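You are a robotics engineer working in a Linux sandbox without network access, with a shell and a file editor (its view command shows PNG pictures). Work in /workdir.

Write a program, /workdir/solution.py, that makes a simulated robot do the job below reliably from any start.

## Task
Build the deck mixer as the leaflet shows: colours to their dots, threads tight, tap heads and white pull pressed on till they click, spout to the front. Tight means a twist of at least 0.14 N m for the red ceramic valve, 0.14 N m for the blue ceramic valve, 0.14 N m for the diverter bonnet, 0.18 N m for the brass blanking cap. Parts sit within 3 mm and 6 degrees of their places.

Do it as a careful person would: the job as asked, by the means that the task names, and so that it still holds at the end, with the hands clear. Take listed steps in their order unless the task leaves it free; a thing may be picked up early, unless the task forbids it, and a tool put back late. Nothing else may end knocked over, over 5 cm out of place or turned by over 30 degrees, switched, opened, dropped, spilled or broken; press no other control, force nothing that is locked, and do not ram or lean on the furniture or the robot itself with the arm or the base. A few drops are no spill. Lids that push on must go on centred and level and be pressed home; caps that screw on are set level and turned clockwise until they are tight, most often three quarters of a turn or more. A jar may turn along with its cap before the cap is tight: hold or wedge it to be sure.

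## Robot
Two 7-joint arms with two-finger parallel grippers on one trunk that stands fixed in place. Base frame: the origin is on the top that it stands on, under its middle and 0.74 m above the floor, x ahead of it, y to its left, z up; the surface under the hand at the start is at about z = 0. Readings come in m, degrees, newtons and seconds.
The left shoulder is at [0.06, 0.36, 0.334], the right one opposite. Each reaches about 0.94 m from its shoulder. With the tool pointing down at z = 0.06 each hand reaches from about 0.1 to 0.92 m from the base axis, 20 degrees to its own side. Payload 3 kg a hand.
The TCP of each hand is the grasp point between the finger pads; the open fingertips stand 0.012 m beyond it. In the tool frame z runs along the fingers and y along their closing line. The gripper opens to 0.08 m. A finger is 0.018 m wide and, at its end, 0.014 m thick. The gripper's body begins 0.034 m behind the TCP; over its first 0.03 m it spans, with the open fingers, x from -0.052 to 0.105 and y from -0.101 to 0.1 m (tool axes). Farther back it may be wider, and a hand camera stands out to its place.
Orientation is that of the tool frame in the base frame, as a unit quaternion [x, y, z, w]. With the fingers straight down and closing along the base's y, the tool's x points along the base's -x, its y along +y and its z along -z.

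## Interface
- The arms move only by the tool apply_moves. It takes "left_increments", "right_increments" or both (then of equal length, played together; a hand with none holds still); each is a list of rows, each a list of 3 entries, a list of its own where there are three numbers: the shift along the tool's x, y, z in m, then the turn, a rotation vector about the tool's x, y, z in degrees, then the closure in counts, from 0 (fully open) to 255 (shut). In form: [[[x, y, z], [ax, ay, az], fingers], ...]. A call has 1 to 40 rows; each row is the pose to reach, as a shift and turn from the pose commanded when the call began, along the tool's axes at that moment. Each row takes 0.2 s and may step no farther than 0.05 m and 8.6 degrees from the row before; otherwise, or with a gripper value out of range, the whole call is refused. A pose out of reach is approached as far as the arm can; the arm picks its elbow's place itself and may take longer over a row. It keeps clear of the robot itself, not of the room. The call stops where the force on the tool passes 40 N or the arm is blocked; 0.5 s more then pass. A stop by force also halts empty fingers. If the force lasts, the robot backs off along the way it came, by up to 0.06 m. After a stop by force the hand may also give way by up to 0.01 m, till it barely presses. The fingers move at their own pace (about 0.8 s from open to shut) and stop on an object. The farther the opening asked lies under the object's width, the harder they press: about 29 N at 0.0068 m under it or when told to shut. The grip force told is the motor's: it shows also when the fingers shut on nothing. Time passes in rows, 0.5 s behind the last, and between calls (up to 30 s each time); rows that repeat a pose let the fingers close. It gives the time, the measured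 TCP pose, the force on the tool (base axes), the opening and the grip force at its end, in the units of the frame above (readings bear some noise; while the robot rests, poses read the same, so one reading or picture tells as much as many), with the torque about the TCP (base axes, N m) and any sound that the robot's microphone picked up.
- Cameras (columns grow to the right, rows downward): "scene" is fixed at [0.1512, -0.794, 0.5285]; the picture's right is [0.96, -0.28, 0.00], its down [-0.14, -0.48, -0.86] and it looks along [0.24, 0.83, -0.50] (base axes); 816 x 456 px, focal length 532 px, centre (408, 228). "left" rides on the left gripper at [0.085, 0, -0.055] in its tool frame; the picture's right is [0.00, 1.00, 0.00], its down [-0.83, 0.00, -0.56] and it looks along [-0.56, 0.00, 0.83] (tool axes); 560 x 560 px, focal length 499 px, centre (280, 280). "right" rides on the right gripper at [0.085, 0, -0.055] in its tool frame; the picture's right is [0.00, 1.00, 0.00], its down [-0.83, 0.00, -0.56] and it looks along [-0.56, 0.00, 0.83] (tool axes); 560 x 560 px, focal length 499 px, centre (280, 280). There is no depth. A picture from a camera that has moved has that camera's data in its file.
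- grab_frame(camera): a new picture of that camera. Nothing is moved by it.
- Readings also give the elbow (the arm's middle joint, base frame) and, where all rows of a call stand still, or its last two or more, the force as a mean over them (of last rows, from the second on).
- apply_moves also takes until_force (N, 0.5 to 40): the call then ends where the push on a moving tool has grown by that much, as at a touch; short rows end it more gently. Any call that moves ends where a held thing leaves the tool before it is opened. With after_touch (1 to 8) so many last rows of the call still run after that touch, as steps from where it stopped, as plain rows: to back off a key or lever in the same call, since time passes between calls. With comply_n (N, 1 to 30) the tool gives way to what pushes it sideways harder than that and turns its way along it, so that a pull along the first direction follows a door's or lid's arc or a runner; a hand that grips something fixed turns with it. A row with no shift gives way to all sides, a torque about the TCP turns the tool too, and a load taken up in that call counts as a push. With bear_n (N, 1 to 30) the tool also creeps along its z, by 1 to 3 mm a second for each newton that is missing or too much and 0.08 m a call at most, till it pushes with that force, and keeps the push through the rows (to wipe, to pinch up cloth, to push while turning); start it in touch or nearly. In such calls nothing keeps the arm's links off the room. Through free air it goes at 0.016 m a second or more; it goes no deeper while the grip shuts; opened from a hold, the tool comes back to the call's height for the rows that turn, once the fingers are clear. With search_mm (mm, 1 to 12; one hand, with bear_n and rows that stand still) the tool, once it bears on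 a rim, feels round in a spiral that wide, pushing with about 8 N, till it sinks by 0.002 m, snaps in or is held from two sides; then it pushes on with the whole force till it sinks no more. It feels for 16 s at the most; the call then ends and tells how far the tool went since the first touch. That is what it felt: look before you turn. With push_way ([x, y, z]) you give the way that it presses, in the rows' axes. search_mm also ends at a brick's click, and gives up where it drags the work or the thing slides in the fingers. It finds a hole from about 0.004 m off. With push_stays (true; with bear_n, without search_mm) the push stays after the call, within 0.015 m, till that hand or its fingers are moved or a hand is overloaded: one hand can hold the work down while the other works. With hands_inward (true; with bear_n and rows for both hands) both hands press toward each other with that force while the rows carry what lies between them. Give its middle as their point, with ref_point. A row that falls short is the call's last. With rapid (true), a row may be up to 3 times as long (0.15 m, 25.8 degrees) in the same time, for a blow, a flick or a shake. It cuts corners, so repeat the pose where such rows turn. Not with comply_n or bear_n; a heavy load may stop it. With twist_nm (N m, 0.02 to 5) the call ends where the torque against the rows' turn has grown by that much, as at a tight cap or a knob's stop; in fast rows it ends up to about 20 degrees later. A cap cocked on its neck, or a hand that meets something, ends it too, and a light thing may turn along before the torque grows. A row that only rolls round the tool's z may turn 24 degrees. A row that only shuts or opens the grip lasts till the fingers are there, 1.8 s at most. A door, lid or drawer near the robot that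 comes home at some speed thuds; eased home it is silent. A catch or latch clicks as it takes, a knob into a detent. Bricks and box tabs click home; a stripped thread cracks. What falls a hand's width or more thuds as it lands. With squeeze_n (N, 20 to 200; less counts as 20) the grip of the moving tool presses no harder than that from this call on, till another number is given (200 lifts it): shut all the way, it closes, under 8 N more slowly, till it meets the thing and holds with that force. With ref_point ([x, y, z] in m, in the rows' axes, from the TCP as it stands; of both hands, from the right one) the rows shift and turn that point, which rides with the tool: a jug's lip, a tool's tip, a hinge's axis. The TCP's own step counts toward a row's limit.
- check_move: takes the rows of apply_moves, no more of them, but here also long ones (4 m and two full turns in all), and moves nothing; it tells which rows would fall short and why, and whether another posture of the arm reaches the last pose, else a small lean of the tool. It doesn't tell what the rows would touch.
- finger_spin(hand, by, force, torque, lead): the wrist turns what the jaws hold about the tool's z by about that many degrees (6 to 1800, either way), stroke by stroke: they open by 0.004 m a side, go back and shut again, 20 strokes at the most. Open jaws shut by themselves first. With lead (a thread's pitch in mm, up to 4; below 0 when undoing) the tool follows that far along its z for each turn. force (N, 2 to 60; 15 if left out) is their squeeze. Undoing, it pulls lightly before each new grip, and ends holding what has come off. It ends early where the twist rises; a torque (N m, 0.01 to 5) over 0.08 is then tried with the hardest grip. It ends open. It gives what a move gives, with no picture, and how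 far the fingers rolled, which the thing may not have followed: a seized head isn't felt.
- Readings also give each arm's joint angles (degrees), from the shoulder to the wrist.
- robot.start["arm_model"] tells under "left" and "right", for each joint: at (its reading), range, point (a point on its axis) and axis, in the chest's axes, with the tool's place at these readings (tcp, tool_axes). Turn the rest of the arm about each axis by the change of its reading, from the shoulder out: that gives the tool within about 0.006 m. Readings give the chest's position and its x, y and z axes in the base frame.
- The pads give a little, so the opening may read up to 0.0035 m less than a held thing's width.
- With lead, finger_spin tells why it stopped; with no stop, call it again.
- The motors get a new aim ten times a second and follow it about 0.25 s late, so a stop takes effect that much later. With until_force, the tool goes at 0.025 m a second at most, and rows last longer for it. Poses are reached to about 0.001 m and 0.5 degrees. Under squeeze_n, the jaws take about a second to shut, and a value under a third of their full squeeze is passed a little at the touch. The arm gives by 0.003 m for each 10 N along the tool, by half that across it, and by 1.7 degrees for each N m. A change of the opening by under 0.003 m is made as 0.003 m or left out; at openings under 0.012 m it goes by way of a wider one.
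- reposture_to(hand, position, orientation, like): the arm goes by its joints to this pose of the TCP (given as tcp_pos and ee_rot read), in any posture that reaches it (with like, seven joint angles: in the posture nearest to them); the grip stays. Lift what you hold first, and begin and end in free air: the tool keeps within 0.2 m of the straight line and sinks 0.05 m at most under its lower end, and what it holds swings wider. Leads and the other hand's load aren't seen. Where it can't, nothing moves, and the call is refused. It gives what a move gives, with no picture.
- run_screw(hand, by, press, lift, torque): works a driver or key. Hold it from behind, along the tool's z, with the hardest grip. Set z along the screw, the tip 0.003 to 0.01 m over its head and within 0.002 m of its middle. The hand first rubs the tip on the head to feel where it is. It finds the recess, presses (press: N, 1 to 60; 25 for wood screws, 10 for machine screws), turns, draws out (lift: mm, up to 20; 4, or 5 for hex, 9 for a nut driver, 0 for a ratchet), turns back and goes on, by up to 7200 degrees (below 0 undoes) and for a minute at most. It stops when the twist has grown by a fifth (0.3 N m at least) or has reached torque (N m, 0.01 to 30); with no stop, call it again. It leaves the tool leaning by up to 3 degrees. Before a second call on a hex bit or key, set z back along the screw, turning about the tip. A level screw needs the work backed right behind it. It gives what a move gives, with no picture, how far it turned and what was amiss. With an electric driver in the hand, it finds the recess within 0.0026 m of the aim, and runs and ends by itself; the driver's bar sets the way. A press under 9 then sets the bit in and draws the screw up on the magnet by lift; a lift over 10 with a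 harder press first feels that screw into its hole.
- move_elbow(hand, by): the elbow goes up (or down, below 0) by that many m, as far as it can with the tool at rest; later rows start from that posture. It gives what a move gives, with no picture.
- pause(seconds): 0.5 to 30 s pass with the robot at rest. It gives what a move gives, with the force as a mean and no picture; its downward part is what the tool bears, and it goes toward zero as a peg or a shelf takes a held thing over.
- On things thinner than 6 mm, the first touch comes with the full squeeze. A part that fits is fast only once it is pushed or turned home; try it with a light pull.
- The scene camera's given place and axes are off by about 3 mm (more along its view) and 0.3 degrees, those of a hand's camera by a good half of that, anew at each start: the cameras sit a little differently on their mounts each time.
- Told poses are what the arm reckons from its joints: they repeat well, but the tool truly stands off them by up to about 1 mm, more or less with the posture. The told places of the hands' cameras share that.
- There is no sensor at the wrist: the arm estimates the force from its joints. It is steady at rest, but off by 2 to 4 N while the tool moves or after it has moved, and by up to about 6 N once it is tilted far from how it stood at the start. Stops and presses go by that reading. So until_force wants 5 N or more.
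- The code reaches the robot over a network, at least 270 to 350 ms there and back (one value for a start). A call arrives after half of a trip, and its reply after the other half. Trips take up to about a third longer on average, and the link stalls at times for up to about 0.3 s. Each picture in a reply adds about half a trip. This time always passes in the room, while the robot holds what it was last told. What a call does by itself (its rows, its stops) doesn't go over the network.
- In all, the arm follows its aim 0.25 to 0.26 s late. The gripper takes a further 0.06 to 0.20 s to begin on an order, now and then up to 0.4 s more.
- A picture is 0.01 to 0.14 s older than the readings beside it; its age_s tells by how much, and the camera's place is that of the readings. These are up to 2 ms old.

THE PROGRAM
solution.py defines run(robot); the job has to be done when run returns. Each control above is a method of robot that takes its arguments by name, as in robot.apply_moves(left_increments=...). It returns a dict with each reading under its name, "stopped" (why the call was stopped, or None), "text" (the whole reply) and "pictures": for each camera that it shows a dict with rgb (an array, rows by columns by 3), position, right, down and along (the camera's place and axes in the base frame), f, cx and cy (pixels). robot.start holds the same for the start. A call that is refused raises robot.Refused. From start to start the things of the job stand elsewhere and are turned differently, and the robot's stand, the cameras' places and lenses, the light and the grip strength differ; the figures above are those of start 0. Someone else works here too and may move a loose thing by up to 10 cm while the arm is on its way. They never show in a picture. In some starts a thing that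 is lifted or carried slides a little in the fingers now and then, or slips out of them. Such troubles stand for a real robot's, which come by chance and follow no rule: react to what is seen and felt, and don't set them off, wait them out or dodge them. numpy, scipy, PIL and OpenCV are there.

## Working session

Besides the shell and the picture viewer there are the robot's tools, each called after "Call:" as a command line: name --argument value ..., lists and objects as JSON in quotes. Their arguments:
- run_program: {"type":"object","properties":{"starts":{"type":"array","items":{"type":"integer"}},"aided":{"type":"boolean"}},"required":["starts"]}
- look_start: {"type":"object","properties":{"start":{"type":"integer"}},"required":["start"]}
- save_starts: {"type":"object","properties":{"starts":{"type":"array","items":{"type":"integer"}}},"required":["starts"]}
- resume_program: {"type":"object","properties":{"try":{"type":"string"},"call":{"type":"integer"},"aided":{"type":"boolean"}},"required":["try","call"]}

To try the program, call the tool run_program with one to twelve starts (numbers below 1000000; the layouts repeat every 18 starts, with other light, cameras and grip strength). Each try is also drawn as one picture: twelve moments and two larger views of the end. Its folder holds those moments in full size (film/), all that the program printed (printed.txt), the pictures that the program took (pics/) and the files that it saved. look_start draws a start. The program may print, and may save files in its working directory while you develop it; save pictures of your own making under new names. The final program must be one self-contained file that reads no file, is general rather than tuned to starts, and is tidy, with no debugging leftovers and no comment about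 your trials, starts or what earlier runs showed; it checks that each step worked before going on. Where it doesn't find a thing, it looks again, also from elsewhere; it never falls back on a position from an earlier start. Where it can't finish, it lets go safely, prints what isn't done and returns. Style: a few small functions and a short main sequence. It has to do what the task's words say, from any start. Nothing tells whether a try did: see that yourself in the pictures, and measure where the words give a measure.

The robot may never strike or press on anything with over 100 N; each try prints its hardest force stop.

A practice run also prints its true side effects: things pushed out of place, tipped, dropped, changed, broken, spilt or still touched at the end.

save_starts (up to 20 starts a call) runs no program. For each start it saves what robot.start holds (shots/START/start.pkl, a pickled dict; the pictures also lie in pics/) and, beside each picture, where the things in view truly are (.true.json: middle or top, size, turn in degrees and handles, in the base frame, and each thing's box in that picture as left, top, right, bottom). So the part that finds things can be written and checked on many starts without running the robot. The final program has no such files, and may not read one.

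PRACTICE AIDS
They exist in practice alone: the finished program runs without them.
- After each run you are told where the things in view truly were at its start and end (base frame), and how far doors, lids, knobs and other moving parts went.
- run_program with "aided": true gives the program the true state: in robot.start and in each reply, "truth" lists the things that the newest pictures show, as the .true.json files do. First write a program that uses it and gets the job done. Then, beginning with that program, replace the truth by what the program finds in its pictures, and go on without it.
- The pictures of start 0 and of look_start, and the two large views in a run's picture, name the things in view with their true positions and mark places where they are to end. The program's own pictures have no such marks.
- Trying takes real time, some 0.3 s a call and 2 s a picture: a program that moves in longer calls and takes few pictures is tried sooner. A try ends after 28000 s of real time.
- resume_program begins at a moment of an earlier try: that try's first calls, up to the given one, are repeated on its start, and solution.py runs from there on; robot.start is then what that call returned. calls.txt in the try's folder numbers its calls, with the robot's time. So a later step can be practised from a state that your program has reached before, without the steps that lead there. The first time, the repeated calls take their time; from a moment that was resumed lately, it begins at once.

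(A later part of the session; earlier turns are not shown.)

```bash
cd /workdir; cat src/a_geom* src/b_parts*
```

```text
from collections import namedtuple
from functools import cached_property

import cv2
import numpy as np
from scipy.ndimage import map_coordinates
from scipy.sparse.csgraph import dijkstra
from scipy.spatial import cKDTree
from scipy.spatial.transform import Rotation

MM = 0.001
UP = np.array([0.0, 0.0, 1.0])


class Trouble(Exception):
    """A step did not work out; the caller may look again and retry."""


# ------------------------------------------------------------------ geometry

def unit(v):
    return v / (np.linalg.norm(v, axis=-1, keepdims=True) + 1e-12)


def turn(axis, degrees):
    return Rotation.from_rotvec(unit(np.array(axis, float)) * degrees, degrees=True).as_matrix()


def angle(a, b):
    return np.degrees(np.arccos(np.clip(unit(a) @ unit(b), -1, 1)))


def heading(v):
    return np.degrees(np.arctan2(v[1], v[0]))


def tool(yaw, pitch=0.0):
    """Tool axes with the fingers down; the camera looks toward yaw, and pitch swings the fingers that way."""
    return turn(UP, yaw) @ turn([0, 1, 0], -pitch) @ np.diag([-1.0, 1.0, -1.0])


def frame(axis):
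    """A rotation whose z is the given axis."""
    x = unit(np.cross([0.0, 1.0, 0.0] if abs(axis[1]) < 0.9 else [1.0, 0.0, 0.0], axis))
    return np.c_[x, np.cross(axis, x), axis]


def lattice(*ranges):
    return np.stack(np.meshgrid(*ranges, indexing='ij'), -1).reshape(-1, len(ranges))


def ring(radius, height, count):
    a = np.linspace(0, 2 * np.pi, count, endpoint=False)
    return np.c_[radius * np.cos(a), radius * np.sin(a), np.full(count, height)]


# ------------------------------------------------------------------ the parts

GRAIN = 0.00015
MATERIALS = ['brass', 'chrome', 'mirror', 'red', 'blue', 'green', 'black', 'white', 'paper']


def painted(points, material):
    """The points, with the number of their material as a fourth column."""
    return np.c_[points, np.full(len(points), MATERIALS.index(material.strip('~')))]


class Kind:
    """A sort of part, round about its z. Its outline runs in mm from the foot outward, up and inward again.

    Each corner is (radius, height, the material that leads up to it). A '~' marks a face whose edges are vague.
    """

    def __init__(self, name, outline, grip=0, side_grip=0, count=1):
        self.name, self.count = name, count
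        self.grip, self.side_grip = grip * MM, side_grip * MM  # TCP heights for taking it standing, and lying
        self.corners = np.array([corner[:2] for corner in outline], float) * MM
        self.faces = [(a, b, corner[2]) for a, b, corner in zip(self.corners, self.corners[1:], outline[1:])]
        self.radius, self.height = self.corners.max(0)
        self.base = self.corners[self.corners[:, 1] == 0, 0].max()
        self.width = 2 * max(a[0] for a, b, _ in self.faces if b[1] > max(a[1], min(self.grip, self.height) - 0.008))
        self.section = np.zeros((600, 200), np.uint8)  # the solid, by height and radius, in steps of GRAIN
        cv2.fillPoly(self.section, [np.int32(np.round(self.corners / GRAIN)) + [0, 1]], 1)
        self.section = cv2.erode(self.section, np.ones((5, 5)))
        self.points = np.concatenate([ring(r, z, int(r / 0.0007) + 1) for a, b, _ in self.faces
                                      for r, z in np.linspace(a, b, int(np.linalg.norm(b - a) / 0.005) + 2)])
        self.hull = np.concatenate([ring(r, z, 20) for r, z in self.corners if r > 0])
        self.skin = self.cover()

    def cover(self, count=2500):
        """Painted points, spread evenly over the surface."""
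        areas = np.array([(a[0] + b[0]) * np.linalg.norm(b - a) for a, b, _ in self.faces])
        skin = []
        for (a, b, material), n in zip(self.faces, np.int32(count * areas / areas.sum() + 0.5)):
            share, bearing = (np.arange(n) + 0.5) / n, 2.39996 * np.arange(n)
            r = np.sqrt(a[0] ** 2 + share * (b[0] ** 2 - a[0] ** 2))
            skin.append(painted(np.c_[r * np.cos(bearing), r * np.sin(bearing), a[1] + share * (b[1] - a[1])], material))
        return np.concatenate(skin)

    def edges(self, eye):
        """Points on the rims and on the sides' outlines as seen from the eye, and the edges' directions there."""
        points, tangents = [], []
        for (a, b, material), following in zip(self.faces, self.faces[1:] + self.faces[:1]):
            if b[0] > 0 and '~' not in material + following[2]:
                points.append(ring(*b, int(b[0] / 0.00022)))
                tangents.append(unit(np.cross(UP, points[-1])))
            if a[0] == b[0] < np.hypot(*eye[:2]) and b[1] > a[1] and '~' not in material:
                for side in (-1, 1):
                    bearing = np.arctan2(eye[1], eye[0]) + side * np.arccos(a[0] / np.hypot(*eye[:2]))
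                    step = 0.0014 / max(np.sin(np.radians(angle(eye, UP))), 0.1)
                    points.append(np.array([(a[0] * np.cos(bearing), a[0] * np.sin(bearing), z)
                                            for z in np.arange(a[1] + step / 2, b[1], step)]).reshape(-1, 3))
                    tangents.append(UP + 0 * points[-1])
        return np.concatenate(points), np.concatenate(tangents)

    def hides(self, points, eye):
        """Which of the points this solid hides from the eye."""
        toward, middle = unit(eye - points), UP * self.height / 2
        size = np.hypot(self.radius, self.height / 2)
        reach = np.maximum(((middle - points) * toward).sum(1)[:, None] + np.linspace(-size, size, 48), 0.0008)
        way = points[:, None] + reach[..., None] * toward[:, None]
        return self.section[np.clip(way[..., 2] / GRAIN + 1.5, 0, 599).astype(int),
                            np.clip(np.hypot(way[..., 0], way[..., 1]) / GRAIN + 0.5, 0, 199).astype(int)].any(1)


def valve(colour):
    return Kind(f'{colour} ceramic valve', [
        (0, 0), (10, 0, 'brass'), (11, 1, 'brass'), (11, 6, 'brass'), (14.3, 6, 'brass~'), (14.3, 20, 'brass~'),
        (9, 20, 'brass'), (9, 30.9, colour), (8, 31.9, colour), (4, 31.9, colour), (4, 44, 'brass'), (3, 45, 'brass'),
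        (0, 45, 'brass')], 35, 21)


def tap_head(colour):
    return Kind(f'{colour} tap head', [
        (0, 12), (4.3, 12, 'black'), (4.3, 0, 'black'), (18, 0, 'chrome'), (20.5, 2.5, 'mirror'), (20.5, 10, 'mirror~'),
        (21.2, 10, colour), (21.2, 16.4, colour), (20.5, 16.4, colour), (20.5, 23, 'mirror~'), (18, 25.9, 'chrome'),
        (14, 25.9, 'chrome'), (14, 26.9, colour), (0, 26.9, colour)], 22, 16)


SEAL = Kind('black seat seal', [
    (5, 0), (10, 0, 'black'), (11, 0.9, 'black'), (11, 9.1, 'black'), (10, 10, 'black'), (5, 10, 'black'), (5, 0, 'black')],
    17, 8, count=2)
RED_VALVE, BLUE_VALVE, RED_HEAD, BLUE_HEAD = valve('red'), valve('blue'), tap_head('red'), tap_head('blue')
PISTON = Kind('diverter piston', [
    (0, 0), (7.2, 0, 'brass'), (8.2, 1, 'brass'), (8.2, 4, 'brass'), (8.2, 7.5, 'black'), (8.2, 11.2, 'brass'),
    (7.3, 12, 'brass'), (4.3, 12, 'brass'), (4.3, 34, 'brass'), (3.1, 35, 'brass'), (3.1, 42.3, 'brass'), (2.4, 43, 'brass'),
    (0, 43, 'brass')], 34, 28)
CHECK = Kind('green check valve', [
    (0, 0), (6.1, 0, 'green'), (7.3, 1.2, 'green'), (7.3, 10.6, 'green'), (7.3, 13.3, 'black'), (7.3, 22.8, 'green'),
    (6.1, 24, 'green'), (0, 24, 'green')], 28, 17)
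BONNET = Kind('diverter bonnet', [
    (14, 0), (16, 0, 'chrome'), (17.5, 1.4, 'mirror'), (17.5, 14.6, 'mirror'), (15.9, 16.2, 'chrome'), (5.1, 16.2, 'chrome'),
    (5.1, 12, 'mirror'), (14, 12, 'mirror'), (14, 0, 'mirror')], 17, 12)
CAP = Kind('brass blanking cap', [
    (0, 18), (13.5, 18, 'brass'), (13.5, 0, 'brass'), (16.6, 0, 'brass'), (16.6, 19.6, 'brass'), (15.3, 20.9, 'brass'),
    (0, 20.9, 'brass')], 20, 14)
SHROUD = Kind('chrome shroud', [
    (20, 0), (23, 0, 'chrome'), (23, 33.4, 'mirror'), (19.5, 37, 'chrome'), (9.8, 37, 'chrome'), (9.8, 33, 'mirror'),
    (20, 33, 'black'), (20, 0, 'black')], 33, 22, count=2)
PULL = Kind('white diverter pull', [
    (0, 8), (3.2, 8, 'white'), (3.2, 0, 'white'), (9.5, 0, 'white'), (11, 1.5, 'white'), (11, 14, 'white'), (7, 18, 'white'),
    (0, 18, 'white')], 15.5, 12)
HOLDER = Kind('spout holder', [(12, 0), (18, 0, 'black'), (18, 24, 'black'), (12, 24, 'black'), (12, 0, 'black')])


class Spout(Kind):
    """A round foot and collar, and a tube that arches toward the spout's -x."""

    TUBE = 0.0105
    LEAN = turn([0, 1, 0], -3.3)  # at rest it leans toward its outlet

    def __init__(self):
        super().__init__('swivel spout', [(0, 0), (11, 0, 'brass'), (11, 25, 'brass'), (16, 25, 'chrome'), (16, 30, 'mirror'),
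                                          (10.5, 35, 'chrome'), (10.5, 72, 'mirror~'), (0, 72, 'mirror~')], 91)
        bend = np.linspace(0, np.pi / 2, 9)
        self.arch = MM * np.array([(0, 0, 72), (0, 0, 80)] + [(30 * np.cos(a) - 30, 0, 88.5 + 30 * np.sin(a)) for a in bend]
                                  + [(x, 0, 118.5) for x in range(-37, -74, -6)]
                                  + [(-77.5 - 20 * np.sin(a), 0, 98.5 + 20 * np.cos(a)) for a in bend[::2]]
                                  + [(-97.5, 0, z) for z in (92, 86, 80)])
        tube = np.concatenate([a + k * (b - a) + ring(self.TUBE, 0, 24) @ frame(unit(b - a)).T
                               for a, b in zip(self.arch, self.arch[1:]) for k in (0, 0.33, 0.67)])
        self.points = np.r_[self.points, tube[::5]]
        self.skin = np.r_[HOLDER.skin[::3], self.skin[self.skin[:, 2] > 0.024][::2], painted(tube, 'chrome')]

    def hides(self, points, eye):
        aside = np.cross(self.arch - points[:, None], unit(eye - points)[:, None])
        return super().hides(points, eye) | (np.linalg.norm(aside, axis=2) < self.TUBE + 0.002).any(1)


SPOUT = Spout()
KINDS = [SEAL, RED_VALVE, BLUE_VALVE, PISTON, CHECK, BONNET, CAP, SHROUD, RED_HEAD, BLUE_HEAD, PULL, SPOUT]


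class Part:
    """One part, and where it is: its foot and its axes."""

    def __init__(self, kind, foot, axes):
        self.kind, self.foot, self.axes = kind, np.array(foot, float), axes

    @property
    def axis(self):
        return self.axes[:, 2]

    @property
    def tilt(self):
        return angle(self.axis, UP)

    @property
    def middle(self):
        return self.foot + self.axis * self.kind.height / 2

    @property
    def points(self):
        return self.foot + self.kind.points @ self.axes.T

    @property
    def skin(self):
        return np.c_[self.foot + self.kind.skin[:, :3] @ self.axes.T, self.kind.skin[:, 3]]

    def edges(self, eye):
        points, tangents = self.kind.edges((eye - self.foot) @ self.axes)
        return self.foot + points @ self.axes.T, tangents @ self.axes.T

    def hides(self, points, eye):
        return self.kind.hides((points - self.foot) @ self.axes, (eye - self.foot) @ self.axes)

    def seen_from(self, p, R):
        return Part(self.kind, R.T @ (self.foot - p), R.T @ self.axes)

    def carried_by(self, p, R):
        return Part(self.kind, p + R @ self.foot, R @ self.axes)


def boss(site, bore, radius, top, material):
    rise = top - DECK
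    return Part(Kind('boss', [(bore, 0), (radius, 0, material + '~'), (radius, rise - 1, material), (radius - 1, rise, material),
                              (bore + 1.2, rise, material), (bore, rise - 1.2, material), (bore, 0, material)]),
                np.r_[site, DECK] * MM, np.eye(3))


def dot(site, colour):
    return Part(Kind('dot', [(0, 0), (8, 0, colour), (0, 0.2, colour)]), np.r_[site, DECK] * MM, np.eye(3))


# The mixer body, in mm about its central boss, with x to the rear and y toward the red dot.
DECK = 36
HOT, COLD, MIDDLE, DIVERTER, OUTLET = (0, 100), (0, -100), (0, 0), (42, 36), (42, -36)
FEATURES = [boss(HOT, 11.4, 19, 52, 'brass'), boss(COLD, 11.4, 19, 52, 'brass'), boss(MIDDLE, 11.5, 18, 61, 'chrome'),
            boss(DIVERTER, 8.5, 13.7, 54, 'brass'), boss(OUTLET, 8, 13, 54, 'brass'),
            dot((-14, 60), 'red'), dot((-14, -60), 'blue')]
DECK_TOP = np.array([p for p in lattice(np.arange(-32, 68, 2), np.arange(-134, 135, 2), [DECK])
                     if p[0] < 33 or abs(p[1]) < 57]) * MM
MAT_HALF, MAT_TOP = np.array([0.14, 0.35]), 0.006
SHEET = np.array([[0.134, 0, 0.265], [0, 0.21, 0]])  # the leaflet, from the middle of its lower edge: up it, and to its side
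LEAFLET = lattice(np.linspace(0, 1, 80), np.linspace(-1, 1, 120)) @ SHEET


class Bench:
    """What is known of the things on the bench, and a cloud of points that the arms keep away from."""

    def __init__(self):
        self.loose, self.fitted = [], []  # fitted parts are kept in the body's frame
        self.body = self.mat = self.leaflet = self.holder = None  # each a place and axes
        self.update()

    def on_body(self, site, height=0.0):
        return self.body[0] + self.body[1] @ np.r_[site, height] * MM

    def mat_depth(self, points):
        """How far inside the mat's edge the points lie."""
        return (MAT_HALF - np.abs((points - self.mat[0]) @ self.mat[1])[..., :2]).min(-1)

    def ground(self, points):
        return MAT_TOP * (self.mat_depth(points) > 0)

    def update(self, without=None):
        clouds = [lattice(np.arange(-0.13, 0.08, 0.02), [-0.04, 0, 0.04], np.arange(0, 0.11, 0.02))]  # the clamp
        clouds += [part.points for part in self.loose if part is not without]
        if self.leaflet:
            clouds.append(self.leaflet[0] + LEAFLET[::11] @ self.leaflet[1].T)
        else:
            clouds.append(lattice(np.arange(0.46, 0.7, 0.03), np.arange(-0.5, 0.5, 0.03), [0.1, 0.265]))
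        if self.body:
            own = [DECK_TOP[::5], DECK_TOP[::7] - UP * 0.016] + [part.points for part in FEATURES + self.fitted]
            clouds.append(self.body[0] + np.concatenate(own) @ self.body[1].T)
        if self.holder is not None:
            clouds += [self.holder + ring(0.018, z, 24) for z in (0.01, 0.024)]
        self.points = np.concatenate(clouds)
        self.tree = cKDTree(self.points)
```

```bash
cd /workdir; cat src/c_arm*
```

```text
# ------------------------------------------------------------------ the arms

CAMERA_PLACE = np.array([0.085, 0.0, -0.055])
CAMERA_ALONG = np.array([-0.562, 0.0, 0.827])
FINGERTIP = 0.0115
# Boxes in the tool frame: centre and half size in mm, and their turn about the tool's y.
HAND_BOXES = [((0, 0, -52), (22, 103, 18), 0), ((0, 0, -90), (31, 105, 22), 0), ((0, 0, -135), (45, 98, 23), 0),
              ((-38, 0, -63), (16, 22, 19), 0), ((92, 0, -66), (14, 16, 14), -34), ((55, 0, -82), (30, 8, 8), -20)]
EASY_POSTURE = np.array([15.0, 10.0, 0.0, 130.0, 0.0, 45.0, 0.0])
OVERHEAD = np.array([0.0, -25.0, 0.0, 140.0, 0.0, 65.0])
PARKED = np.array([0.0, -30.0, 0.0, 65.0, 0.0, 60.0, 0.0])
UNFLIPPED = [-360, -360, -360, -360, -132, -6, -360], [360, 360, 360, 360, 132, 360, 360]  # the wrist never folds over
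REACH_LIMIT = np.array([0.68, 0.86])  # the arms keep over the bench: farthest x, and farthest y to either side
ROOMY = 0.03  # with less clearance than this the links are moved along straight, checked lines only
JOINT_WEIGHT = np.array([1.0, 1.0, 0.8, 0.8, 0.5, 0.5, 0.3])


def hand_boxes(opening, load=()):
    side = opening / 2 / MM
    fingers = [((0, s * (side + y), z), half, 0) for s in (-1, 1)
               for y, z, half in ((7, 2.3, (9, 7, 9.2)), (14, -11, (10, 6, 4.5)), (18, -25, (10.5, 9, 9.5)))]
    boxes = HAND_BOXES + fingers + list(load)
    return [(np.array(c) * MM, np.array(h) * MM, turn([0, 1, 0], a)) for c, h, a in boxes]


def hand_clearance(p, R, boxes, points):
    """Least distance, up to 0.03 m, between the points and the hand at each of the poses p, R."""
    p, R = np.reshape(p, (-1, 3)), np.reshape(R, (-1, 3, 3))
    gap = np.full(len(p), 0.03)
    for i in range(len(p)):
        local = (points - p[i]) @ R[i]
        local = local[(np.abs(local[:, :2]).max(1) < 0.16) & (np.abs(local[:, 2]) < 0.19)]
        for centre, half, axes in boxes if len(local) else ():
            out = np.abs((local - centre) @ axes) - half
            out = out[(out[:, 0] < 0.03) & (out[:, 1] < 0.03) & (out[:, 2] < 0.03)]
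            if len(out):
                gap[i] = min(gap[i], (np.linalg.norm(np.maximum(out, 0), axis=1) + np.minimum(out.max(1), 0)).min())
    return gap


def hand_floor(p, R, boxes):
    """The lowest corner of every box of the hand, as (poses, boxes, 3)."""
    p, R = np.reshape(p, (-1, 1, 3)), np.reshape(R, (-1, 3, 3))
    corners = []
    for centre, half, axes in boxes:
        A = R @ axes
        corners.append(R @ centre - np.einsum('nij,nj->ni', A, half * np.where(A[:, 2] < 0, -1, 1)))
    return p + np.stack(corners, 1)


class Chain:
    """Kinematics of one arm, and spheres that cover it."""

    def __init__(self, model, chest):
        self.at = np.array(model['at'])
        self.low, self.high = np.clip(np.array(model['range']).T, *UNFLIPPED)
        self.point, self.axis = np.array(model['point']) + chest, unit(np.array(model['axis']))
        self.tcp, self.axes = np.array(model['tcp']) + chest, np.array(model['tool_axes']).T
        self.cross = np.array([np.cross(np.eye(3), a) for a in self.axis])
        shoulder, upper, elbow, wrist = self.point[[0, 2, 3, 4]]
        fore = self.axis[4] * np.sign(self.axis[4] @ (wrist - elbow))
        side = self.axis[5] * self.axis[0, 2]
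        balls = [(0, shoulder + k * self.axis[1], 0.064) for k in (-0.065, 0, 0.065)]
        balls += [(0, shoulder - k * UP, r) for k, r in ((0.08, 0.066), (0.15, 0.064), (0.22, 0.075), (0.3, 0.1))]
        balls += [(1, shoulder + k * (upper - shoulder), 0.062) for k in (0.3, 0.55, 0.8)]
        balls += [(2, elbow + k * self.axis[3], 0.062) for k in (-0.05, 0.05)]
        balls += [(3, wrist - k * fore, 0.061) for k in (0.31, 0.23)]
        balls += [(4, wrist - k * fore + s * side, r) for k, s, r in
                  ((0.17, 0.05, 0.052), (0.11, 0.08, 0.038), (0.06, 0.085, 0.042), (0, 0.07, 0.06), (0, 0, 0.058))]
        balls += [(6, self.tcp - k * self.axes[:, 2], 0.05) for k in (0.235, 0.18)]
        self.links = len(balls)
        balls += [(6, self.tcp + self.axes @ (0, y, z), 0.042) for y in (-0.07, 0, 0.07) for z in (-0.065, -0.12)]
        balls += [(6, self.tcp + self.axes @ c, r) for c, r in
                  (((0.092, 0, -0.066), 0.025), ((-0.04, 0, -0.062), 0.028), ((0, 0.03, -0.01), 0.03),
                   ((0, -0.03, -0.01), 0.03))]
        self.link, self.centre, self.radius = (np.array(column) for column in zip(*balls))

    def frames(self, q):
        q = np.radians(np.atleast_2d(q) - self.at)[:, :, None, None]
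        R, t, Rs, ts = np.eye(3)[None], 0.0, [], []
        for i, K in enumerate(self.cross):
            Q = np.eye(3) + np.sin(q[:, i]) * K + (1 - np.cos(q[:, i])) * (K @ K)
            t = t + (R @ (self.point[i] - Q @ self.point[i])[..., None])[..., 0]
            R = R @ Q
            Rs.append(R)
            ts.append(t)
        return np.stack(Rs, 1), np.stack(ts, 1)

    def pose(self, q):
        R, t = self.frames(q)
        return R[:, 6] @ self.tcp + t[:, 6], R[:, 6] @ self.axes

    def spheres(self, q):
        R, t = self.frames(q)
        return np.einsum('nkij,kj->nki', R[:, self.link], self.centre) + t[:, self.link]

    def solve(self, p, goal, q, rounds=30, margin=5):
        """Joint angles for a pose from each of the seeds q, and which of them reach it."""
        q = np.array(np.atleast_2d(q), float)
        for _ in range(rounds):
            R, t = self.frames(q)
            tcp = R[:, 6] @ self.tcp + t[:, 6]
            twist = Rotation.from_matrix(goal @ np.swapaxes(R[:, 6] @ self.axes, 1, 2)).as_rotvec()
            error = np.c_[p - tcp, 0.3 * twist]
            if np.abs(error).max() < 1e-4:
                break
            axes = np.einsum('nkij,kj->nki', R, self.axis)
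            J = np.concatenate([np.cross(axes, tcp[:, None] - np.einsum('nkij,kj->nki', R, self.point) - t),
                                0.3 * axes], 2)
            for _ in range(2):
                step = np.degrees(J @ np.linalg.solve(np.swapaxes(J, 1, 2) @ J + 2e-4 * np.eye(6), error[..., None]))
                step = step[..., 0]
                J = J * ~(((q <= self.low + margin) & (step < 0)) | ((q >= self.high - margin) & (step > 0)))[..., None]
            step *= np.minimum(1, 30 / (np.abs(step).max(1, keepdims=True) + 1e-9))
            q = np.clip(q + step, self.low + margin, self.high - margin)
        return q, np.linalg.norm(error, axis=1) < 0.001

    def strain(self, q):
        """How awkward the postures are: near the joints' ends, or far from an easy posture."""
        room = np.minimum(q - self.low, self.high - q)
        return (np.maximum(0, 22 - room) ** 2).sum(-1) / 6 + np.abs(q - EASY_POSTURE) @ [0, 0.1, 0.3, 0, 0.3, 0, 0.05]


class Arm:
    """One arm: its readings, planned travel by the joints, and straight moves of the tool."""

    def __init__(self, robot, hand, readings, room):
        self.robot, self.hand, self.readings, self.room = robot, hand, readings, room
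        self.chain = Chain(readings['arm_model'][hand], np.array(readings['chest position']))
        self.random = np.random.default_rng(0)
        self.other, self.grip, self.load, self.way_out, self.seeds = None, 0, (), [], []

    def read(self, name):
        return np.array(self.readings[self.hand + '_' + name], float)

    @property
    def p(self):
        return self.read('tcp_pos')

    @property
    def R(self):
        return Rotation.from_quat(self.read('ee_rot')).as_matrix()

    @property
    def q(self):
        return self.read('joint angles')

    @property
    def opening(self):
        return float(self.read('width'))

    def call(self, control, **arguments):
        try:
            reply = getattr(self.robot, control)(**arguments)
        except self.robot.Refused as refusal:
            raise Trouble(f'{control} was refused: {refusal}')
        self.readings.update(reply)
        return reply

    def rows(self, rows, **options):
        """Plays rows of (shift, turn) in the tool's axes, and returns the first reply that tells of a stop."""
        for first in range(0, len(rows), 40):
            done = rows[first - 1] if first else (np.zeros(3), np.zeros(3))
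            back = Rotation.from_rotvec(done[1], degrees=True).inv()
            part = [[back.apply(np.array(shift) - done[0]).tolist(),
                     (back * Rotation.from_rotvec(spin, degrees=True)).as_rotvec(degrees=True).tolist(), self.grip]
                    for shift, spin in rows[first:first + 40]]
            reply = self.call('apply_moves', **{self.hand + '_increments': part}, **options)
            if reply['stopped']:
                break
        return reply

    def line(self, p, R=None, speed=0.15, spin=35.0):
        shift = self.R.T @ (p - self.p)
        twist = np.zeros(3) if R is None else Rotation.from_matrix(self.R.T @ R).as_rotvec(degrees=True)
        n = int(np.ceil(max(np.linalg.norm(shift) / speed, np.linalg.norm(twist) / spin, 0.2) * 5 - 1e-6))
        return [(shift * k / n, twist * k / n) for k in range(1, n + 1)]

    def move(self, p, R=None, speed=0.15, spin=35.0, settle=0, **options):
        rows = self.line(p, R, speed, spin)
        return self.rows(rows + rows[-1:] * settle, **options)

    def stay(self, count, **options):
        return self.rows([(np.zeros(3), np.zeros(3))] * count, **options)

    def set_opening(self, opening):
        self.grip = int(round(255 * np.clip(1 - opening / 0.08, 0, 1)))

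    def shut(self, squeeze):
        self.grip = 255
        self.stay(3, squeeze_n=squeeze)

    def reaches(self, poses):
        rows = [[shift.tolist(), twist.tolist(), self.grip] for shift, twist in (self.line(*pose)[-1] for pose in poses)]
        return 'fall short' not in self.robot.check_move(**{self.hand + '_increments': rows})['text']

    def link_clearance(self, q, other):
        """Least gap of the links to the room and the table, and of the whole arm to itself and the other arm."""
        chain, n = self.chain, self.chain.links
        balls = chain.spheres(q)
        moving, near, far = (chain.link >= 2) & (np.arange(len(chain.link)) < n), chain.link <= 1, chain.link >= 4
        gaps = [self.room.tree.query(balls[:, moving], distance_upper_bound=0.15)[0] - chain.radius[moving],
                balls[:, moving, 2] - chain.radius[moving] - 0.01]
        for ours, centres, radii in ((far, balls[:, near], chain.radius[near]),
                                     (slice(n, None), balls[:, chain.link == 3], chain.radius[chain.link == 3]),
                                     (chain.link >= 1, self.other.chain.spheres(other), chain.radius)):
            apart = np.linalg.norm(balls[:, ours, None] - centres[:, None], axis=-1)
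            gaps.append((apart - chain.radius[ours, None] - radii - 0.01).reshape(len(balls), -1))
        return np.concatenate(gaps, 1).min(1)

    def postures(self, poses, count=24):
        """Clear postures that run through the poses in turn, as (cost, angles at the last pose), best first."""
        chain = self.chain
        q = EASY_POSTURE + self.random.uniform(-1, 1, (count, 7)) * [90, 60, 110, 35, 150, 50, 130]
        q[:2 + len(self.seeds)] = [self.q, EASY_POSTURE] + self.seeds
        cost, least = np.zeros(count), np.full(count, 1.0)
        for i, (p, R) in enumerate(poses):
            last, (q, good) = q, chain.solve(p, R, q)
            least = np.minimum(least, self.link_clearance(q, PARKED))
            if i == 0 and good.any():
                self.seeds = [q[good][least[good].argmax()]] + self.seeds[:5]
            good &= (least > 0) & ((i == 0) | (np.abs(q - last)[:, :6].max(1) < 40))
            q, cost, least = q[good], (cost + chain.strain(q) / len(poses))[good], least[good]
            if not good.any():
                return []
        cost += np.abs(q - self.q) @ JOINT_WEIGHT / 16 + np.interp(least, [0, 0.012, ROOMY, 0.05], [400, 150, 25, 0])
        return sorted(zip(cost, q), key=lambda pair: pair[0])

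    def path_to(self, goal, barred):
        """A short chain of postures to the goal, joined by clear straight joint moves that avoid the barred ones; or None."""
        chain, boxes, other = self.chain, hand_boxes(self.opening, self.load), self.other.q

        def clearance(q):
            p, R = chain.pose(q)
            lowest = hand_floor(p, R, boxes)[..., 2].min(1)
            tall = self.room.points[self.room.points[:, 2] > lowest.min() - 0.03]
            inside = REACH_LIMIT - np.abs(chain.spheres(q)[..., :2]) - chain.radius[:, None]
            return np.min([self.link_clearance(q, other) - 0.005, lowest - 0.006, inside.min((1, 2)),
                           hand_clearance(p, R, boxes, tall)], 0)

        def clear(a, b):
            q = np.linspace(a, b, int(np.abs(b - a).max() / 2.5) + 2)
            away = np.abs(q[:, None] - ends).max(2)
            if any(((np.abs(q - bad).max(1) < 8) & (away.min(1) > 8)).any() for bad in barred):
                return False
            return (clearance(q) >= np.minimum((allowed + away * 0.0004).min(1), 0.02)).all()

        def route_through(nodes):
            nodes = np.r_[ends, nodes[clearance(nodes) > 0.0199]]
            cost, known = np.linalg.norm((nodes[:, None] - nodes) * JOINT_WEIGHT, axis=2) + 15, set()
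            for _ in range(500):
                before, route = dijkstra(cost, indices=1, return_predecessors=True)[1], [0]
                while route[-1] > 1 or len(route) == 1:
                    route.append(before[route[-1]])
                if route[-1] != 1:
                    break
                for i, j in zip(route, route[1:]):
                    if (i, j) not in known and not clear(nodes[i], nodes[j]):
                        cost[i, j] = cost[j, i] = 0
                        break
                    known.add((i, j))
                else:
                    return nodes[route]

        ends = np.array([self.q, goal])
        allowed = np.minimum(clearance(ends), 0.02) - 0.002
        p, R = chain.pose(ends)
        lifted = np.concatenate([chain.solve(p + UP * rise, R, ends)[0] for rise in (0.04, 0.08, 0.14, 0.2)])
        turned = np.c_[np.tile(OVERHEAD, (6, 1)), np.repeat(ends[:, 6], 3)]
        turned[:, 0] = np.tile([ends[0, 0], ends[:, 0].mean(), ends[1, 0]], 2)
        spread = self.random.normal(size=(200, 7)) * self.random.uniform(0.2, 1.3, (200, 1)) * [25, 20, 25, 18, 25, 22, 25]
        between = ends[0] + self.random.uniform(0, 1, (200, 1)) * (ends[1] - ends[0]) + spread - [0, 10, 0, 5, 0, 0, 0]
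        for nodes in (np.r_[lifted, turned], np.r_[lifted, turned, np.clip(between, chain.low + 6, chain.high - 6)]):
            path = route_through(nodes)
            if path is not None:
                return path

    def travel(self, goal):
        """Goes by the joints to the goal posture, in hops short enough to keep to the planned way."""
        barred = []
        while self.way_out:
            self.move(*self.way_out.pop(0), speed=0.1)
        for _ in range(8):
            if np.abs(goal - self.q).max() < 3:
                return
            path = self.path_to(goal, barred)
            if path is None:
                continue
            longest = 55 / (1 + len(barred) / 4)
            for q in [q for a, b in zip(path, path[1:])
                      for q in np.linspace(a, b, int(np.abs(b - a)[:6].max() / longest) + 2)[1:]]:
                p, R = self.chain.pose(q)
                try:
                    reply = self.call('reposture_to', hand=self.hand, position=p[0].tolist(), like=q.tolist(),
                                      orientation=Rotation.from_matrix(R[0]).as_quat().tolist())
                except Trouble:
                    barred += [q, (q + self.q) / 2]
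                    break
                if reply['stopped']:
                    raise Trouble(reply['stopped'])
            else:
                return
        raise Trouble('no clear way for the arm')

    def go(self, goal):
        """Parks the other arm and travels."""
        self.other.travel(PARKED)
        self.travel(goal)
```

```bash
cd /workdir; cat src/d_view* src/e_find*
```

```text
# ------------------------------------------------------------------ pictures

CAUTION = 0.012  # how dearly an edge fit pays for straying from what was expected
TONE_AXES = np.float32([[1 / 3, 1, 0], [1 / 3, -1, 1], [1 / 3, 0, -1]])  # brightness, red over green, green over blue
# How each material looks beside the mat, as a mixture of (per cent, mean tone, spread of tone), in hundredths.
#LOOKS
SUREST = [1.5 if name == 'mirror' else 4 for name in MATERIALS]  # what mirrors the ground looks much like a shadow
ANYTHING = 0.25  # the likelihood of a tone that belongs to nothing known


def likelihood(tones, material):
    total = ANYTHING
    for share, *rest in np.float32(LOOKS[material]).reshape(-1, 7) / 100:
        mean, spread = np.reshape(rest, (2, 3))
        total = total + share / spread.prod() / 15.75 * np.exp(((tones - mean) ** 2) @ (-0.5 / spread ** 2))
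    return total


class View:
    """A picture of a hand's camera. Its colours are kept as logarithms, so that light and cast merely shift them."""

    def __init__(self, picture, arm):
        self.arm, self.p, self.R, self.opening = arm, arm.p, arm.R, arm.opening
        self.place = np.array(picture['position'])
        self.axes = unit(np.array([picture['right'], picture['down'], picture['along']]))
        self.f, self.centre = picture['f'], np.array([picture['cx'], picture['cy']]) - 0.5
        self.tone = np.log(cv2.GaussianBlur(picture['rgb'].astype(np.float32), (0, 0), 0.8) + 30)
        self.size = np.array(self.tone.shape[1::-1])

    @property
    def eye(self):
        return self.place + self.R @ self.arm.camera_shift

    @cached_property
    def clear(self):
        """The pixels that the fingers leave free."""
        mask = np.pad(np.ones(self.size[::-1] - 2, np.uint8), 1)
        for centre, half, axes in hand_boxes(self.opening)[len(HAND_BOXES):]:
            corners = self.project(self.p + (centre + (half + 0.0015) * lattice(*[(-1, 1)] * 3)) @ self.R.T)
            cv2.fillConvexPoly(mask, cv2.convexHull(np.int32(corners)), 0)
        return mask

    @cached_property
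    def evidence(self):
        """For each pixel, the log odds of each material against the ground; then of bare ground, then of the mat."""
        tones = self.tone @ TONE_AXES - self.arm.mat_tone
        mat, wood, *others = (likelihood(tones, material) for material in ['mat', 'wood'] + MATERIALS)
        odds = np.clip(np.log(np.dstack(others) / (mat + wood - ANYTHING)[..., None]), -3, SUREST)
        bare = np.minimum(0, np.log(mat + wood - ANYTHING) - 1) * 1.7
        return np.float16(np.dstack([odds, bare, np.tanh(np.log(mat / wood))]) * self.clear[..., None])

    def disregard(self, points):
        """Takes the evidence of pale and dark materials out of the picture of something large that is no part."""
        points = points[(points - self.eye) @ self.axes[2] > 0.03]
        if len(points):
            mask = np.zeros_like(self.clear)
            cv2.fillConvexPoly(mask, cv2.convexHull(np.int32(self.project(points))), 1)
            self.evidence[mask > 0] *= [name in ('brass', 'red', 'blue', 'green') for name in MATERIALS + ['bare', 'mat']]

    def project(self, points):
        local = (points - self.eye) @ self.axes.T
        return self.centre + self.f * local[..., :2] / np.maximum(local[..., 2:], 0.01)

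    def cells(self, points):
        """Row and column of the points' pixels; outside the picture, those of its blank border."""
        pixels = np.clip(self.project(points) + 0.5, 0, self.size - 1).astype(int)
        return pixels[..., 1], pixels[..., 0]

    def at(self, image, pixels):
        """The image's values at pixels given as (rows, columns, 2)."""
        return cv2.remap(image, np.float32(pixels), None, cv2.INTER_LINEAR, borderMode=cv2.BORDER_REPLICATE)

    def sees(self, points, things=()):
        """Which points are in the picture, and hidden neither by the things nor by the fingers."""
        pixels = self.project(points)
        seen = ((pixels > 3) & (pixels < self.size - 4)).all(1)
        start, toward = (points - self.p) @ self.R, (self.eye - points) @ self.R
        for centre, half, axes in hand_boxes(self.opening)[len(HAND_BOXES):]:
            low, high = np.sort([(centre + side * (half + 0.0008) - start) / toward for side in (-1, 1)], 0)
            seen &= (low.max(1) > high.min(1)) | (high.min(1) < 0)
        for thing in things:
            seen[seen] = ~thing.hides(points[seen], self.eye)
        return seen


def sprite(view, skin, p, R):
    """What the view would show of a painted shape: its nearest point in each cell of a grid, and bare ground round it.

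    Returns these points in the shape's frame, their materials, and the area in mm2 that each stands for.
    """
    origin, axes = view.axes @ (p - view.eye), view.axes @ R
    local = origin + skin[:, :3] @ axes.T
    flat, depth = local[:, :2] / np.maximum(local[:, 2:], 0.01), local[:, 2].mean()
    low, high = flat.min(0), flat.max(0)
    cell = np.sqrt((high - low).prod() * 14 / len(skin))
    cells = np.int32((flat - low) / cell) + 2
    nearest, order = np.full(cells.max(0)[::-1] + 3, -1), np.argsort(-local[:, 2])
    nearest[cells[order, 1], cells[order, 0]] = order
    shown = nearest[nearest >= 0]
    solid = cv2.fillConvexPoly(np.zeros(nearest.shape, np.uint8), cv2.convexHull(cells[shown]), 1)
    rim = low + (np.argwhere(cv2.dilate(solid, np.ones((3, 3))) > solid)[:, ::-1] - 1.5) * cell
    points = np.r_[skin[shown, :3], (np.c_[rim, np.ones(len(rim))] * depth - origin) @ axes]
    return points, np.r_[skin[shown, 3], [len(MATERIALS)] * len(rim)].astype(int), (cell * depth / MM) ** 2


def match(views, skin, p, R):
    """How well the pictures show the shape at each of the poses p, R, which all lie near the first."""
    score = 0
    for view in views:
        points, materials, area = sprite(view, skin, p[0], R[0])
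        odds = view.evidence[(*view.cells(p[:, None] + points @ np.swapaxes(R, 1, 2)), materials)]
        score = score + odds.sum(1, dtype=np.float32) * area / len(views)
    return score


TRIALS = np.random.default_rng(0).normal(size=(120, 6)) * np.linspace(0, 1.3, 120)[:, None]
TRIALS[::2, 3:5] = 0


def search(views, skin, pivot, p, R, spread, settle=lambda p, R: (p, R, 0)):
    """Feels for the best match, shifting the shape and turning it about its pivot by about spread (mm and degrees).

    settle lets the poses come to rest, and tells what share of its score each loses. Returns the score and the pose.
    """
    for scale in (1, 0.7, 0.5, 0.35, 0.25, 0.15):
        steps = np.r_[TRIALS, -TRIALS[1:]] * spread * scale
        Rs = Rotation.from_rotvec(steps[:, 3:], degrees=True).as_matrix() @ R
        ps, Rs, loss = settle(p + R @ pivot + steps[:, :3] * MM - Rs @ pivot, Rs)
        scores = match(views, skin, ps, Rs)
        best = np.argmax(scores - loss * abs(scores[0]))
        p, R = ps[best], Rs[best]
    return scores[best], p, R


def edge_profiles(view, points, tangents, pivot, axes, span):
    """How fast the edge points move across their edges with each motion, and the picture's edges along those ways."""
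    pixels = view.project(points)
    along = unit(view.project(points + 1e-4 * tangents) - pixels)
    across = along[:, ::-1] * [1, -1]
    motions = [a * MM for a in axes.T] + [np.cross(a, points - pivot) * np.radians(1) for a in axes.T]
    rates = np.array([((view.project(points + 0.01 * m) - pixels) * across).sum(1) * 100 for m in motions])
    strips = pixels[:, None] + np.arange(-span, span + 0.1, 0.5)[:, None] * across[:, None]
    tones = sum(view.at(view.tone, strips + k * along[:, None]) for k in (-1.5, 0, 1.5)) / 3
    contrast = np.linalg.norm(tones[:, 3:] - tones[:, :-3], axis=2)
    return rates.T, (contrast >= cv2.dilate(contrast, np.ones((1, 5)))) * contrast ** 2 / (contrast ** 2 + 0.05 ** 2)


def snap(sights, axes, spread):
    """Moves an edge model onto the pictures' edges. Each sight is a view with edge points and their directions.

    The model may shift along the axes and turn about them, by about spread (mm and degrees).
    Returns the motion as a shift and a rotation, and the share of the edges that were met.
    """
    sights = [sight for sight in sights if len(sight[1]) > 20]
    if not sights:
        return np.zeros(3), np.eye(3), 0.0
    pivot = np.concatenate([points for _, points, _ in sights]).mean(0)
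    span = int(max((2.5 * max(spread[:3]) + 1) * MM * view.f / np.linalg.norm(pivot - view.eye) for view, _, _ in sights)) + 6
    rates, peaks = (np.concatenate(v) for v in zip(*(edge_profiles(*sight, pivot, axes, span) for sight in sights)))
    rates = (rates * spread).T
    trials = np.random.default_rng(0).normal(size=(80, 6)) * np.linspace(0, 1.6, 80)[:, None]
    rows, pairs = np.tile(np.float32(np.arange(len(peaks))), (80, 1)), (rates[:, None] * rates).reshape(36, -1)
    for width in np.geomspace(max(span / 7, 1.2), 0.9, 5):
        gaps = (np.arange(peaks.shape[1])[:, None] - np.arange(peaks.shape[1])) / 2
        kernel = np.exp(-0.5 * (gaps / width) ** 2)
        table = np.float32(np.dstack([peaks @ kernel, peaks @ (kernel * gaps)]))
        for _ in range(4):
            columns = np.float32(2 * (trials @ rates + span) - 1.5)
            met, pull = cv2.remap(table, columns, rows, cv2.INTER_LINEAR).transpose(2, 0, 1) / len(peaks)
            stiffness = 2 * CAUTION * width ** 2 / (1 + trials ** 2)
            normal = (met @ pairs.T).reshape(-1, 6, 6) + stiffness[:, None] * np.eye(6)
            trials += 1.3 * np.linalg.solve(normal, (pull @ rates.T - stiffness * trials)[..., None])[..., 0]
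    best = np.argmax(met.sum(1) - CAUTION * np.log1p(trials ** 2).sum(1))
    shift, spin = (trials[best] * spread).reshape(2, 3) @ axes.T
    spin = Rotation.from_rotvec(spin, degrees=True).as_matrix()
    return pivot + shift * MM - spin @ pivot, spin, met[best].sum()


# The outline of a finger pad's face as the hand's camera sees it: the tool's x and z in mm.
PAD = np.array([(6.7, 11.2), (2.9, 11.9), (2.4, 9.7), (-2.8, 12.1), (-7.5, 10.3), (-8.5, 5.5), (-4.8, 0.8), (-8.4, 0.7),
                (-8.2, -5.8)])


def along_lines(corners, step):
    """Points along a chain of straight lines, short of its corners, and the lines' directions."""
    shares = [np.linspace(0.12, 0.88, int(np.linalg.norm(b - a) / step) + 1)[:, None] for a, b in zip(corners, corners[1:])]
    return (np.concatenate([a + k * (b - a) for a, b, k in zip(corners, corners[1:], shares)]),
            np.concatenate([unit(b - a) + 0 * k for a, b, k in zip(corners, corners[1:], shares)]))


def camera_error(view):
    """How far the camera sits from where it is thought to, in the tool's axes; the open fingers show it."""
    face = np.insert(PAD, 1, 0, axis=1)
    points, tangents = along_lines(np.r_[[face[0] + [0, 9, 0]], face, [face[-1] + [0, 8, 0]]] * MM, 0.0007)
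    points, tangents = (np.r_[v, v * [1, -1, 1]] @ view.R.T for v in (points + [0, view.opening / 2, 0], tangents))
    shift = np.zeros(3)
    for spread in (2.5, 1.5, 0.5):
        shift += snap([(view, view.p + points + shift, tangents)], view.R, [spread] * 3 + [0] * 3)[0]
    return -shift @ view.R


def sight(view, points, tangents, things=()):
    seen = view.sees(points, things)
    return view, points[seen], tangents[seen]


def fit_edges(views, parts, axes, spread, others=()):
    """The motion that takes the parts, as one, onto their edges in the pictures, and the share of edges that it meets."""
    p, R = np.zeros(3), np.eye(3)
    for scale in (1, 0.6):
        moved = [part.carried_by(p, R) for part in parts]
        sights = [sight(view, *map(np.concatenate, zip(*(part.edges(view.eye) for part in moved))), moved + list(others))
                  for view in views]
        shift, spin, met = snap(sights, axes, np.array(spread) * scale)
        p, R = shift + spin @ p, spin @ R
    return p, R, met


def mat_tone(views):
    """The tone of the green mat in one camera's pictures."""
    tones = np.concatenate([view.tone[::4, ::4].reshape(-1, 3) for view in views]) @ TONE_AXES
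    return np.median(tones[(tones[:, 1] < -0.15) & (tones[:, 2] > 0)], 0)


# ------------------------------------------------------------------ finding things

PITCH = 0.002
PLAN = np.stack(np.meshgrid(np.arange(-0.03, 0.66, PITCH), np.arange(-0.7, 0.7, PITCH), 0, indexing='ij'), -1)[:, :, 0]
BARE, MAT = len(MATERIALS), len(MATERIALS) + 1
ROBOT_FEET = [np.r_[ring(r, 0, 16), ring(0.06, 0.2, 16)] + (x, y, 0) for x, y, r in ((0.04, 0.36, 0.095), (0.04, -0.36, 0.095))]
ROBOT_FEET += [np.r_[ring(0.038, 0, 16), ring(0.038, 0.06, 16), ring(0.04, 0.1, 16) - (0.1, 0, 0)] + (0.035, 0, 0)]
PLANAR = np.array([1, 1, 0, 0, 0, 0.2])


def overhead(views, channel, height):
    """A plan of the bench: the evidence at this height, as a mean over the views that see each place."""
    total = count = 0
    for view in views:
        cells = view.cells(PLAN + UP * height)
        total, count = total + np.float32(view.evidence[(*cells, channel)]), count + view.clear[cells]
    return total / np.maximum(count, 1)


def disc(diameter):
    return cv2.getStructuringElement(cv2.MORPH_ELLIPSE, (int(diameter / PITCH) | 1,) * 2)


def largest_patch(mask):
    labels, stats = cv2.connectedComponentsWithStats(cv2.morphologyEx(np.uint8(mask), cv2.MORPH_OPEN, disc(0.01)))[1:3]
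    if len(stats) < 2:
        raise Trouble('the mat or the mixer body is not in view')
    return PLAN[labels == 1 + stats[1:, cv2.CC_STAT_AREA].argmax()]


def best_views(views, point, count=4):
    """The views that have the point in plain sight, the most central first."""
    around = point + ring(0.012, 0, 4)
    return sorted((view for view in views if view.clear[view.cells(around)].all()),
                  key=lambda view: angle(point - view.eye, view.axes[2]))[:count]


def fit_outline(views, outlines, p, R):
    """The pose on the bench at which these straight edges lie on the pictures' edges."""
    points, tangents = map(np.concatenate, zip(*(along_lines(corners, 0.003) for corners in outlines)))
    for spread in (8, 3):
        shift, spin, _ = snap([sight(view, p + points @ R.T, tangents @ R.T) for view in views], np.eye(3), spread * PLANAR)
        p, R = shift + spin @ p, spin @ R
    return p, R


def find_mat(views):
    box = cv2.boxPoints(cv2.minAreaRect(np.float32(largest_patch(overhead(views, MAT, MAT_TOP) > 0)[:, :2])))
    short, long = sorted((box[1] - box[0], box[2] - box[1]), key=np.linalg.norm)
    if np.abs([np.linalg.norm(short), np.linalg.norm(long)] - 2 * MAT_HALF).max() > 0.03:
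        raise Trouble('the mat is not wholly in view')
    corners = np.array([(1, 1, 1), (1, -1, 1), (-1, -1, 1), (-1, 1, 1), (1, 1, 1)]) * [*MAT_HALF, MAT_TOP]
    return fit_outline(views, [corners], np.r_[box.mean(0), 0], turn(UP, heading(short * np.sign(short[0]))))


def find_body(views, bench):
    blob = largest_patch((overhead(views, MAT, DECK * MM) < 0.3) & (bench.mat_depth(PLAN) > 0.02))
    skin = np.concatenate([part.skin for part in FEATURES + bench.fitted] + [painted(DECK_TOP - UP * MM, 'chrome')])
    yaw = heading(np.linalg.svd(blob - blob.mean(0), full_matrices=False)[2][0])
    pivot, views = DECK_TOP.mean(0) * [1, 1, 0], best_views(views, blob.mean(0), 6)
    _, p, R = max((search(views, skin, pivot, blob.mean(0) - R @ pivot, R, 8 * PLANAR)
                   for R in (turn(UP, yaw - 90), turn(UP, yaw + 90))), key=lambda found: found[0])
    shift, spin, _ = fit_edges(views, [part.carried_by(p, R) for part in FEATURES + bench.fitted], np.eye(3), 2 * PLANAR)
    return shift + spin @ p, spin @ R


def find_leaflet(views, bench):
    """The leaflet's lower edge; it leans somewhere behind the mat."""
    skin, (centre, R) = painted(LEAFLET, 'paper'), bench.mat
    places = centre + lattice(np.arange(0.14, 0.3, 0.02), np.arange(-0.3, 0.31, 0.03), [0]) @ R.T
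    places = places[np.argsort(np.linalg.norm(places - places.mean(0), axis=1))]
    p = places[match(views, skin, places, np.tile(R, (len(places), 1, 1))).argmax()]
    edge_and_frame = [np.array([(1, -side), (foot, -side), (foot, side), (1, side)]) @ SHEET for foot, side in ((0, 1), (0.04, 0.95))]
    return fit_outline(views, edge_and_frame, *search(views, skin, np.zeros(3), p, R, 15 * PLANAR)[1:])


def disregard_fixtures(views, bench):
    leaflet = bench.leaflet[0] + np.r_[LEAFLET[::7], LEAFLET[::7] * [1.3, 1, 0]] @ bench.leaflet[1].T
    deck = np.r_[DECK_TOP[::3], DECK_TOP[::3] * [1, 1, 0.2]]
    body = [bench.body[0] + piece @ bench.body[1].T for piece in (deck[deck[:, 0] < 0.033], deck[deck[:, 0] > 0.03])]
    for view in views:
        for points in [leaflet] + body + ROBOT_FEET:
            view.disregard(points)


def small_things(views, bench):
    """Places on and near the mat where something no wider than a part stands out from the ground."""
    filled = np.max([-overhead(views, BARE, height) for height in (0.008, 0.018, 0.028, 0.04)], 0)
    filled = cv2.GaussianBlur(filled, (0, 0), 2)
    small = cv2.GaussianBlur(cv2.morphologyEx(filled, cv2.MORPH_TOPHAT, disc(0.07)), (0, 0), 2)
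    peaks = (small >= cv2.dilate(small, disc(0.036))) & (small > 0.65)
    places = PLAN[peaks][np.argsort(-small[peaks])]
    near_mat = (np.abs((places - bench.mat[0]) @ bench.mat[1])[:, :2] < MAT_HALF + (0.18, 0.22)).all(1)
    return places[near_mat][:45]


def dropped(bench, kind, p, R):
    """The poses, lowered till they touch the ground, and a loss that favours those that lie low."""
    points = p[:, None] + kind.hull @ np.swapaxes(R, 1, 2)
    p = p + UP * (bench.ground(points) - points[..., 2]).max(1, keepdims=True)
    return p, R, 15 * (p[:, 2] + R[:, 2, 2] * kind.height / 2)


def stood(bench, kind, p, R):
    """The poses of a part that stands on one of its ends; over the mat's edge it tips toward the table."""
    middle, way_up = p + R[:, :, 2] * kind.height / 2, np.sign(R[0, 2, 2])
    base = kind.corners[kind.corners[:, 1] == (0 if way_up > 0 else kind.height), 0].max()
    depth = bench.mat_depth(middle)
    inward = unit(np.stack([bench.mat_depth(middle + step) - depth for step in np.eye(3) * MM], 1))
    tilt = np.arcsin(np.minimum(MAT_TOP / (base + np.abs(depth)), 0.6))
    tilt *= (depth < 0) & (depth + tilt * kind.height / 2 > -base)
    R = Rotation.from_rotvec(np.cross(inward, UP) * tilt[:, None]).as_matrix() @ np.diag([1, way_up, way_up])
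    return dropped(bench, kind, middle - R[:, :, 2] * kind.height / 2, R)[0], R, 0


def settled(views, bench, part):
    """A score, and the part where it rests and matches the pictures best; it scores more if it stands, and stands free."""
    kind, standing = part.kind, min(part.tilt, 180 - part.tilt) < 40
    rest = stood if standing and kind is not SPOUT else dropped
    score, *pose = search(views, kind.skin, UP * kind.height / 2, part.foot, part.axes,
                          np.array([3, 3, 0, 10 * (not standing), 10 * (not standing), 12]), lambda p, R: rest(bench, kind, p, R))
    part = Part(kind, *pose)
    around = part.middle + ring(np.hypot(kind.radius, kind.height / 2) + 0.012, 0, 40)
    crowding = np.mean([view.evidence[(*view.cells(around), BARE)] for view in views]) / -4
    return score * np.interp(crowding, [0.2, 0.45], [1, 0]) * (1 + 0.1 * (part.tilt < 40)), part


def attitudes(kind):
    """The ways in which a part may rest: standing, upside down, or lying in any direction."""
    round_about = [turn(UP, yaw) for yaw in range(0, 360, 30)]
    if kind is SPOUT:
        return [R @ SPOUT.LEAN for R in round_about]
    return [np.eye(3), turn([1, 0, 0], 180)][:1 + (kind not in (SEAL, CHECK))] + [R @ turn([0, 1, 0], 90) for R in round_about]


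def candidates(views, bench, place, kinds):
    """What may rest at about this place: (score, part) for the likely kinds and attitudes, the best first."""
    shifts = lattice(*[[0, -4, 4, -8, 8, -12, 12]] * 2, [0]) * MM
    views, rough = best_views(views, place + UP * 0.015), []
    for kind in kinds if views else ():
        tried = []
        for R in attitudes(kind):
            p, Rs = place + shifts - R[:, 2] * kind.height / 2, np.tile(R, (len(shifts), 1, 1))
            p[:, 2] = dropped(bench, kind, p[:1], Rs[:1])[0][0, 2]
            scores = match(views[:3], kind.skin, p, Rs)
            tried.append((scores.max(), Part(kind, p[scores.argmax()], R)))
        rough += tried[:1] + sorted(tried[1:], key=lambda pair: -pair[0])[:2]
    least = max([150] + [0.65 * score for score, _ in rough])
    return sorted((settled(views, bench, part) for score, part in rough if score > least), key=lambda pair: -pair[0])


def sharpened(views, bench, part):
    """The share of the part's edges that close pictures show, and the part where they show it."""
    flat = min(part.tilt, 180 - part.tilt) < 1 and abs(bench.mat_depth(part.middle) + 0.002) > part.kind.radius + 0.003
    parts = [part] + [Part(HOLDER, part.foot, np.eye(3))] * (part.kind is SPOUT)
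    spread = (2.5, 2.5, 0, 0, 0, 0) if flat or part.kind is SPOUT else (2, 2, 0.8, 6, 6, 6)
    *motion, met = fit_edges(views, parts, np.eye(3), spread)
    return met, part.carried_by(*motion)


def seen_closely(views, bench, part):
    """The part as close pictures show it, where it was expected or near there; None if they do not."""
    disregard_fixtures(views, bench)
    met, best = sharpened(views, bench, part)
    for _, other in candidates(views, bench, part.middle * [1, 1, 0], [part.kind]) if part.kind is not SPOUT else ():
        other_met, other = sharpened(views, bench, other)
        if other_met > met + 0.08:
            met, best = other_met, other
    best.met = met
    return best if met > 0.33 else None


def find_parts(views, bench, wanted):
    """The wanted kinds' parts, as far as they are seen; the best matches claim their kinds and places first."""
    disregard_fixtures(views, bench)
    kinds = [kind for kind in KINDS if kind in wanted]
    found, parts = [pair for place in small_things(views, bench) for pair in candidates(views, bench, place, kinds)], []
    fixed = cKDTree(np.r_[bench.body[0] + DECK_TOP @ bench.body[1].T, bench.leaflet[0] + LEAFLET @ bench.leaflet[1].T][:, :2])
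    for score, part in sorted(found, key=lambda pair: -pair[0]):
        apart = fixed.query(part.middle[:2])[0] > 0.005 and all(np.linalg.norm((part.middle - other.middle)[:2]) > 0.8 * (part.kind.radius + other.kind.radius) for other in parts)
        if apart and sum(other.kind is part.kind for other in parts) < wanted.count(part.kind):
            part.score = score
            parts.append(part)
    return parts
```

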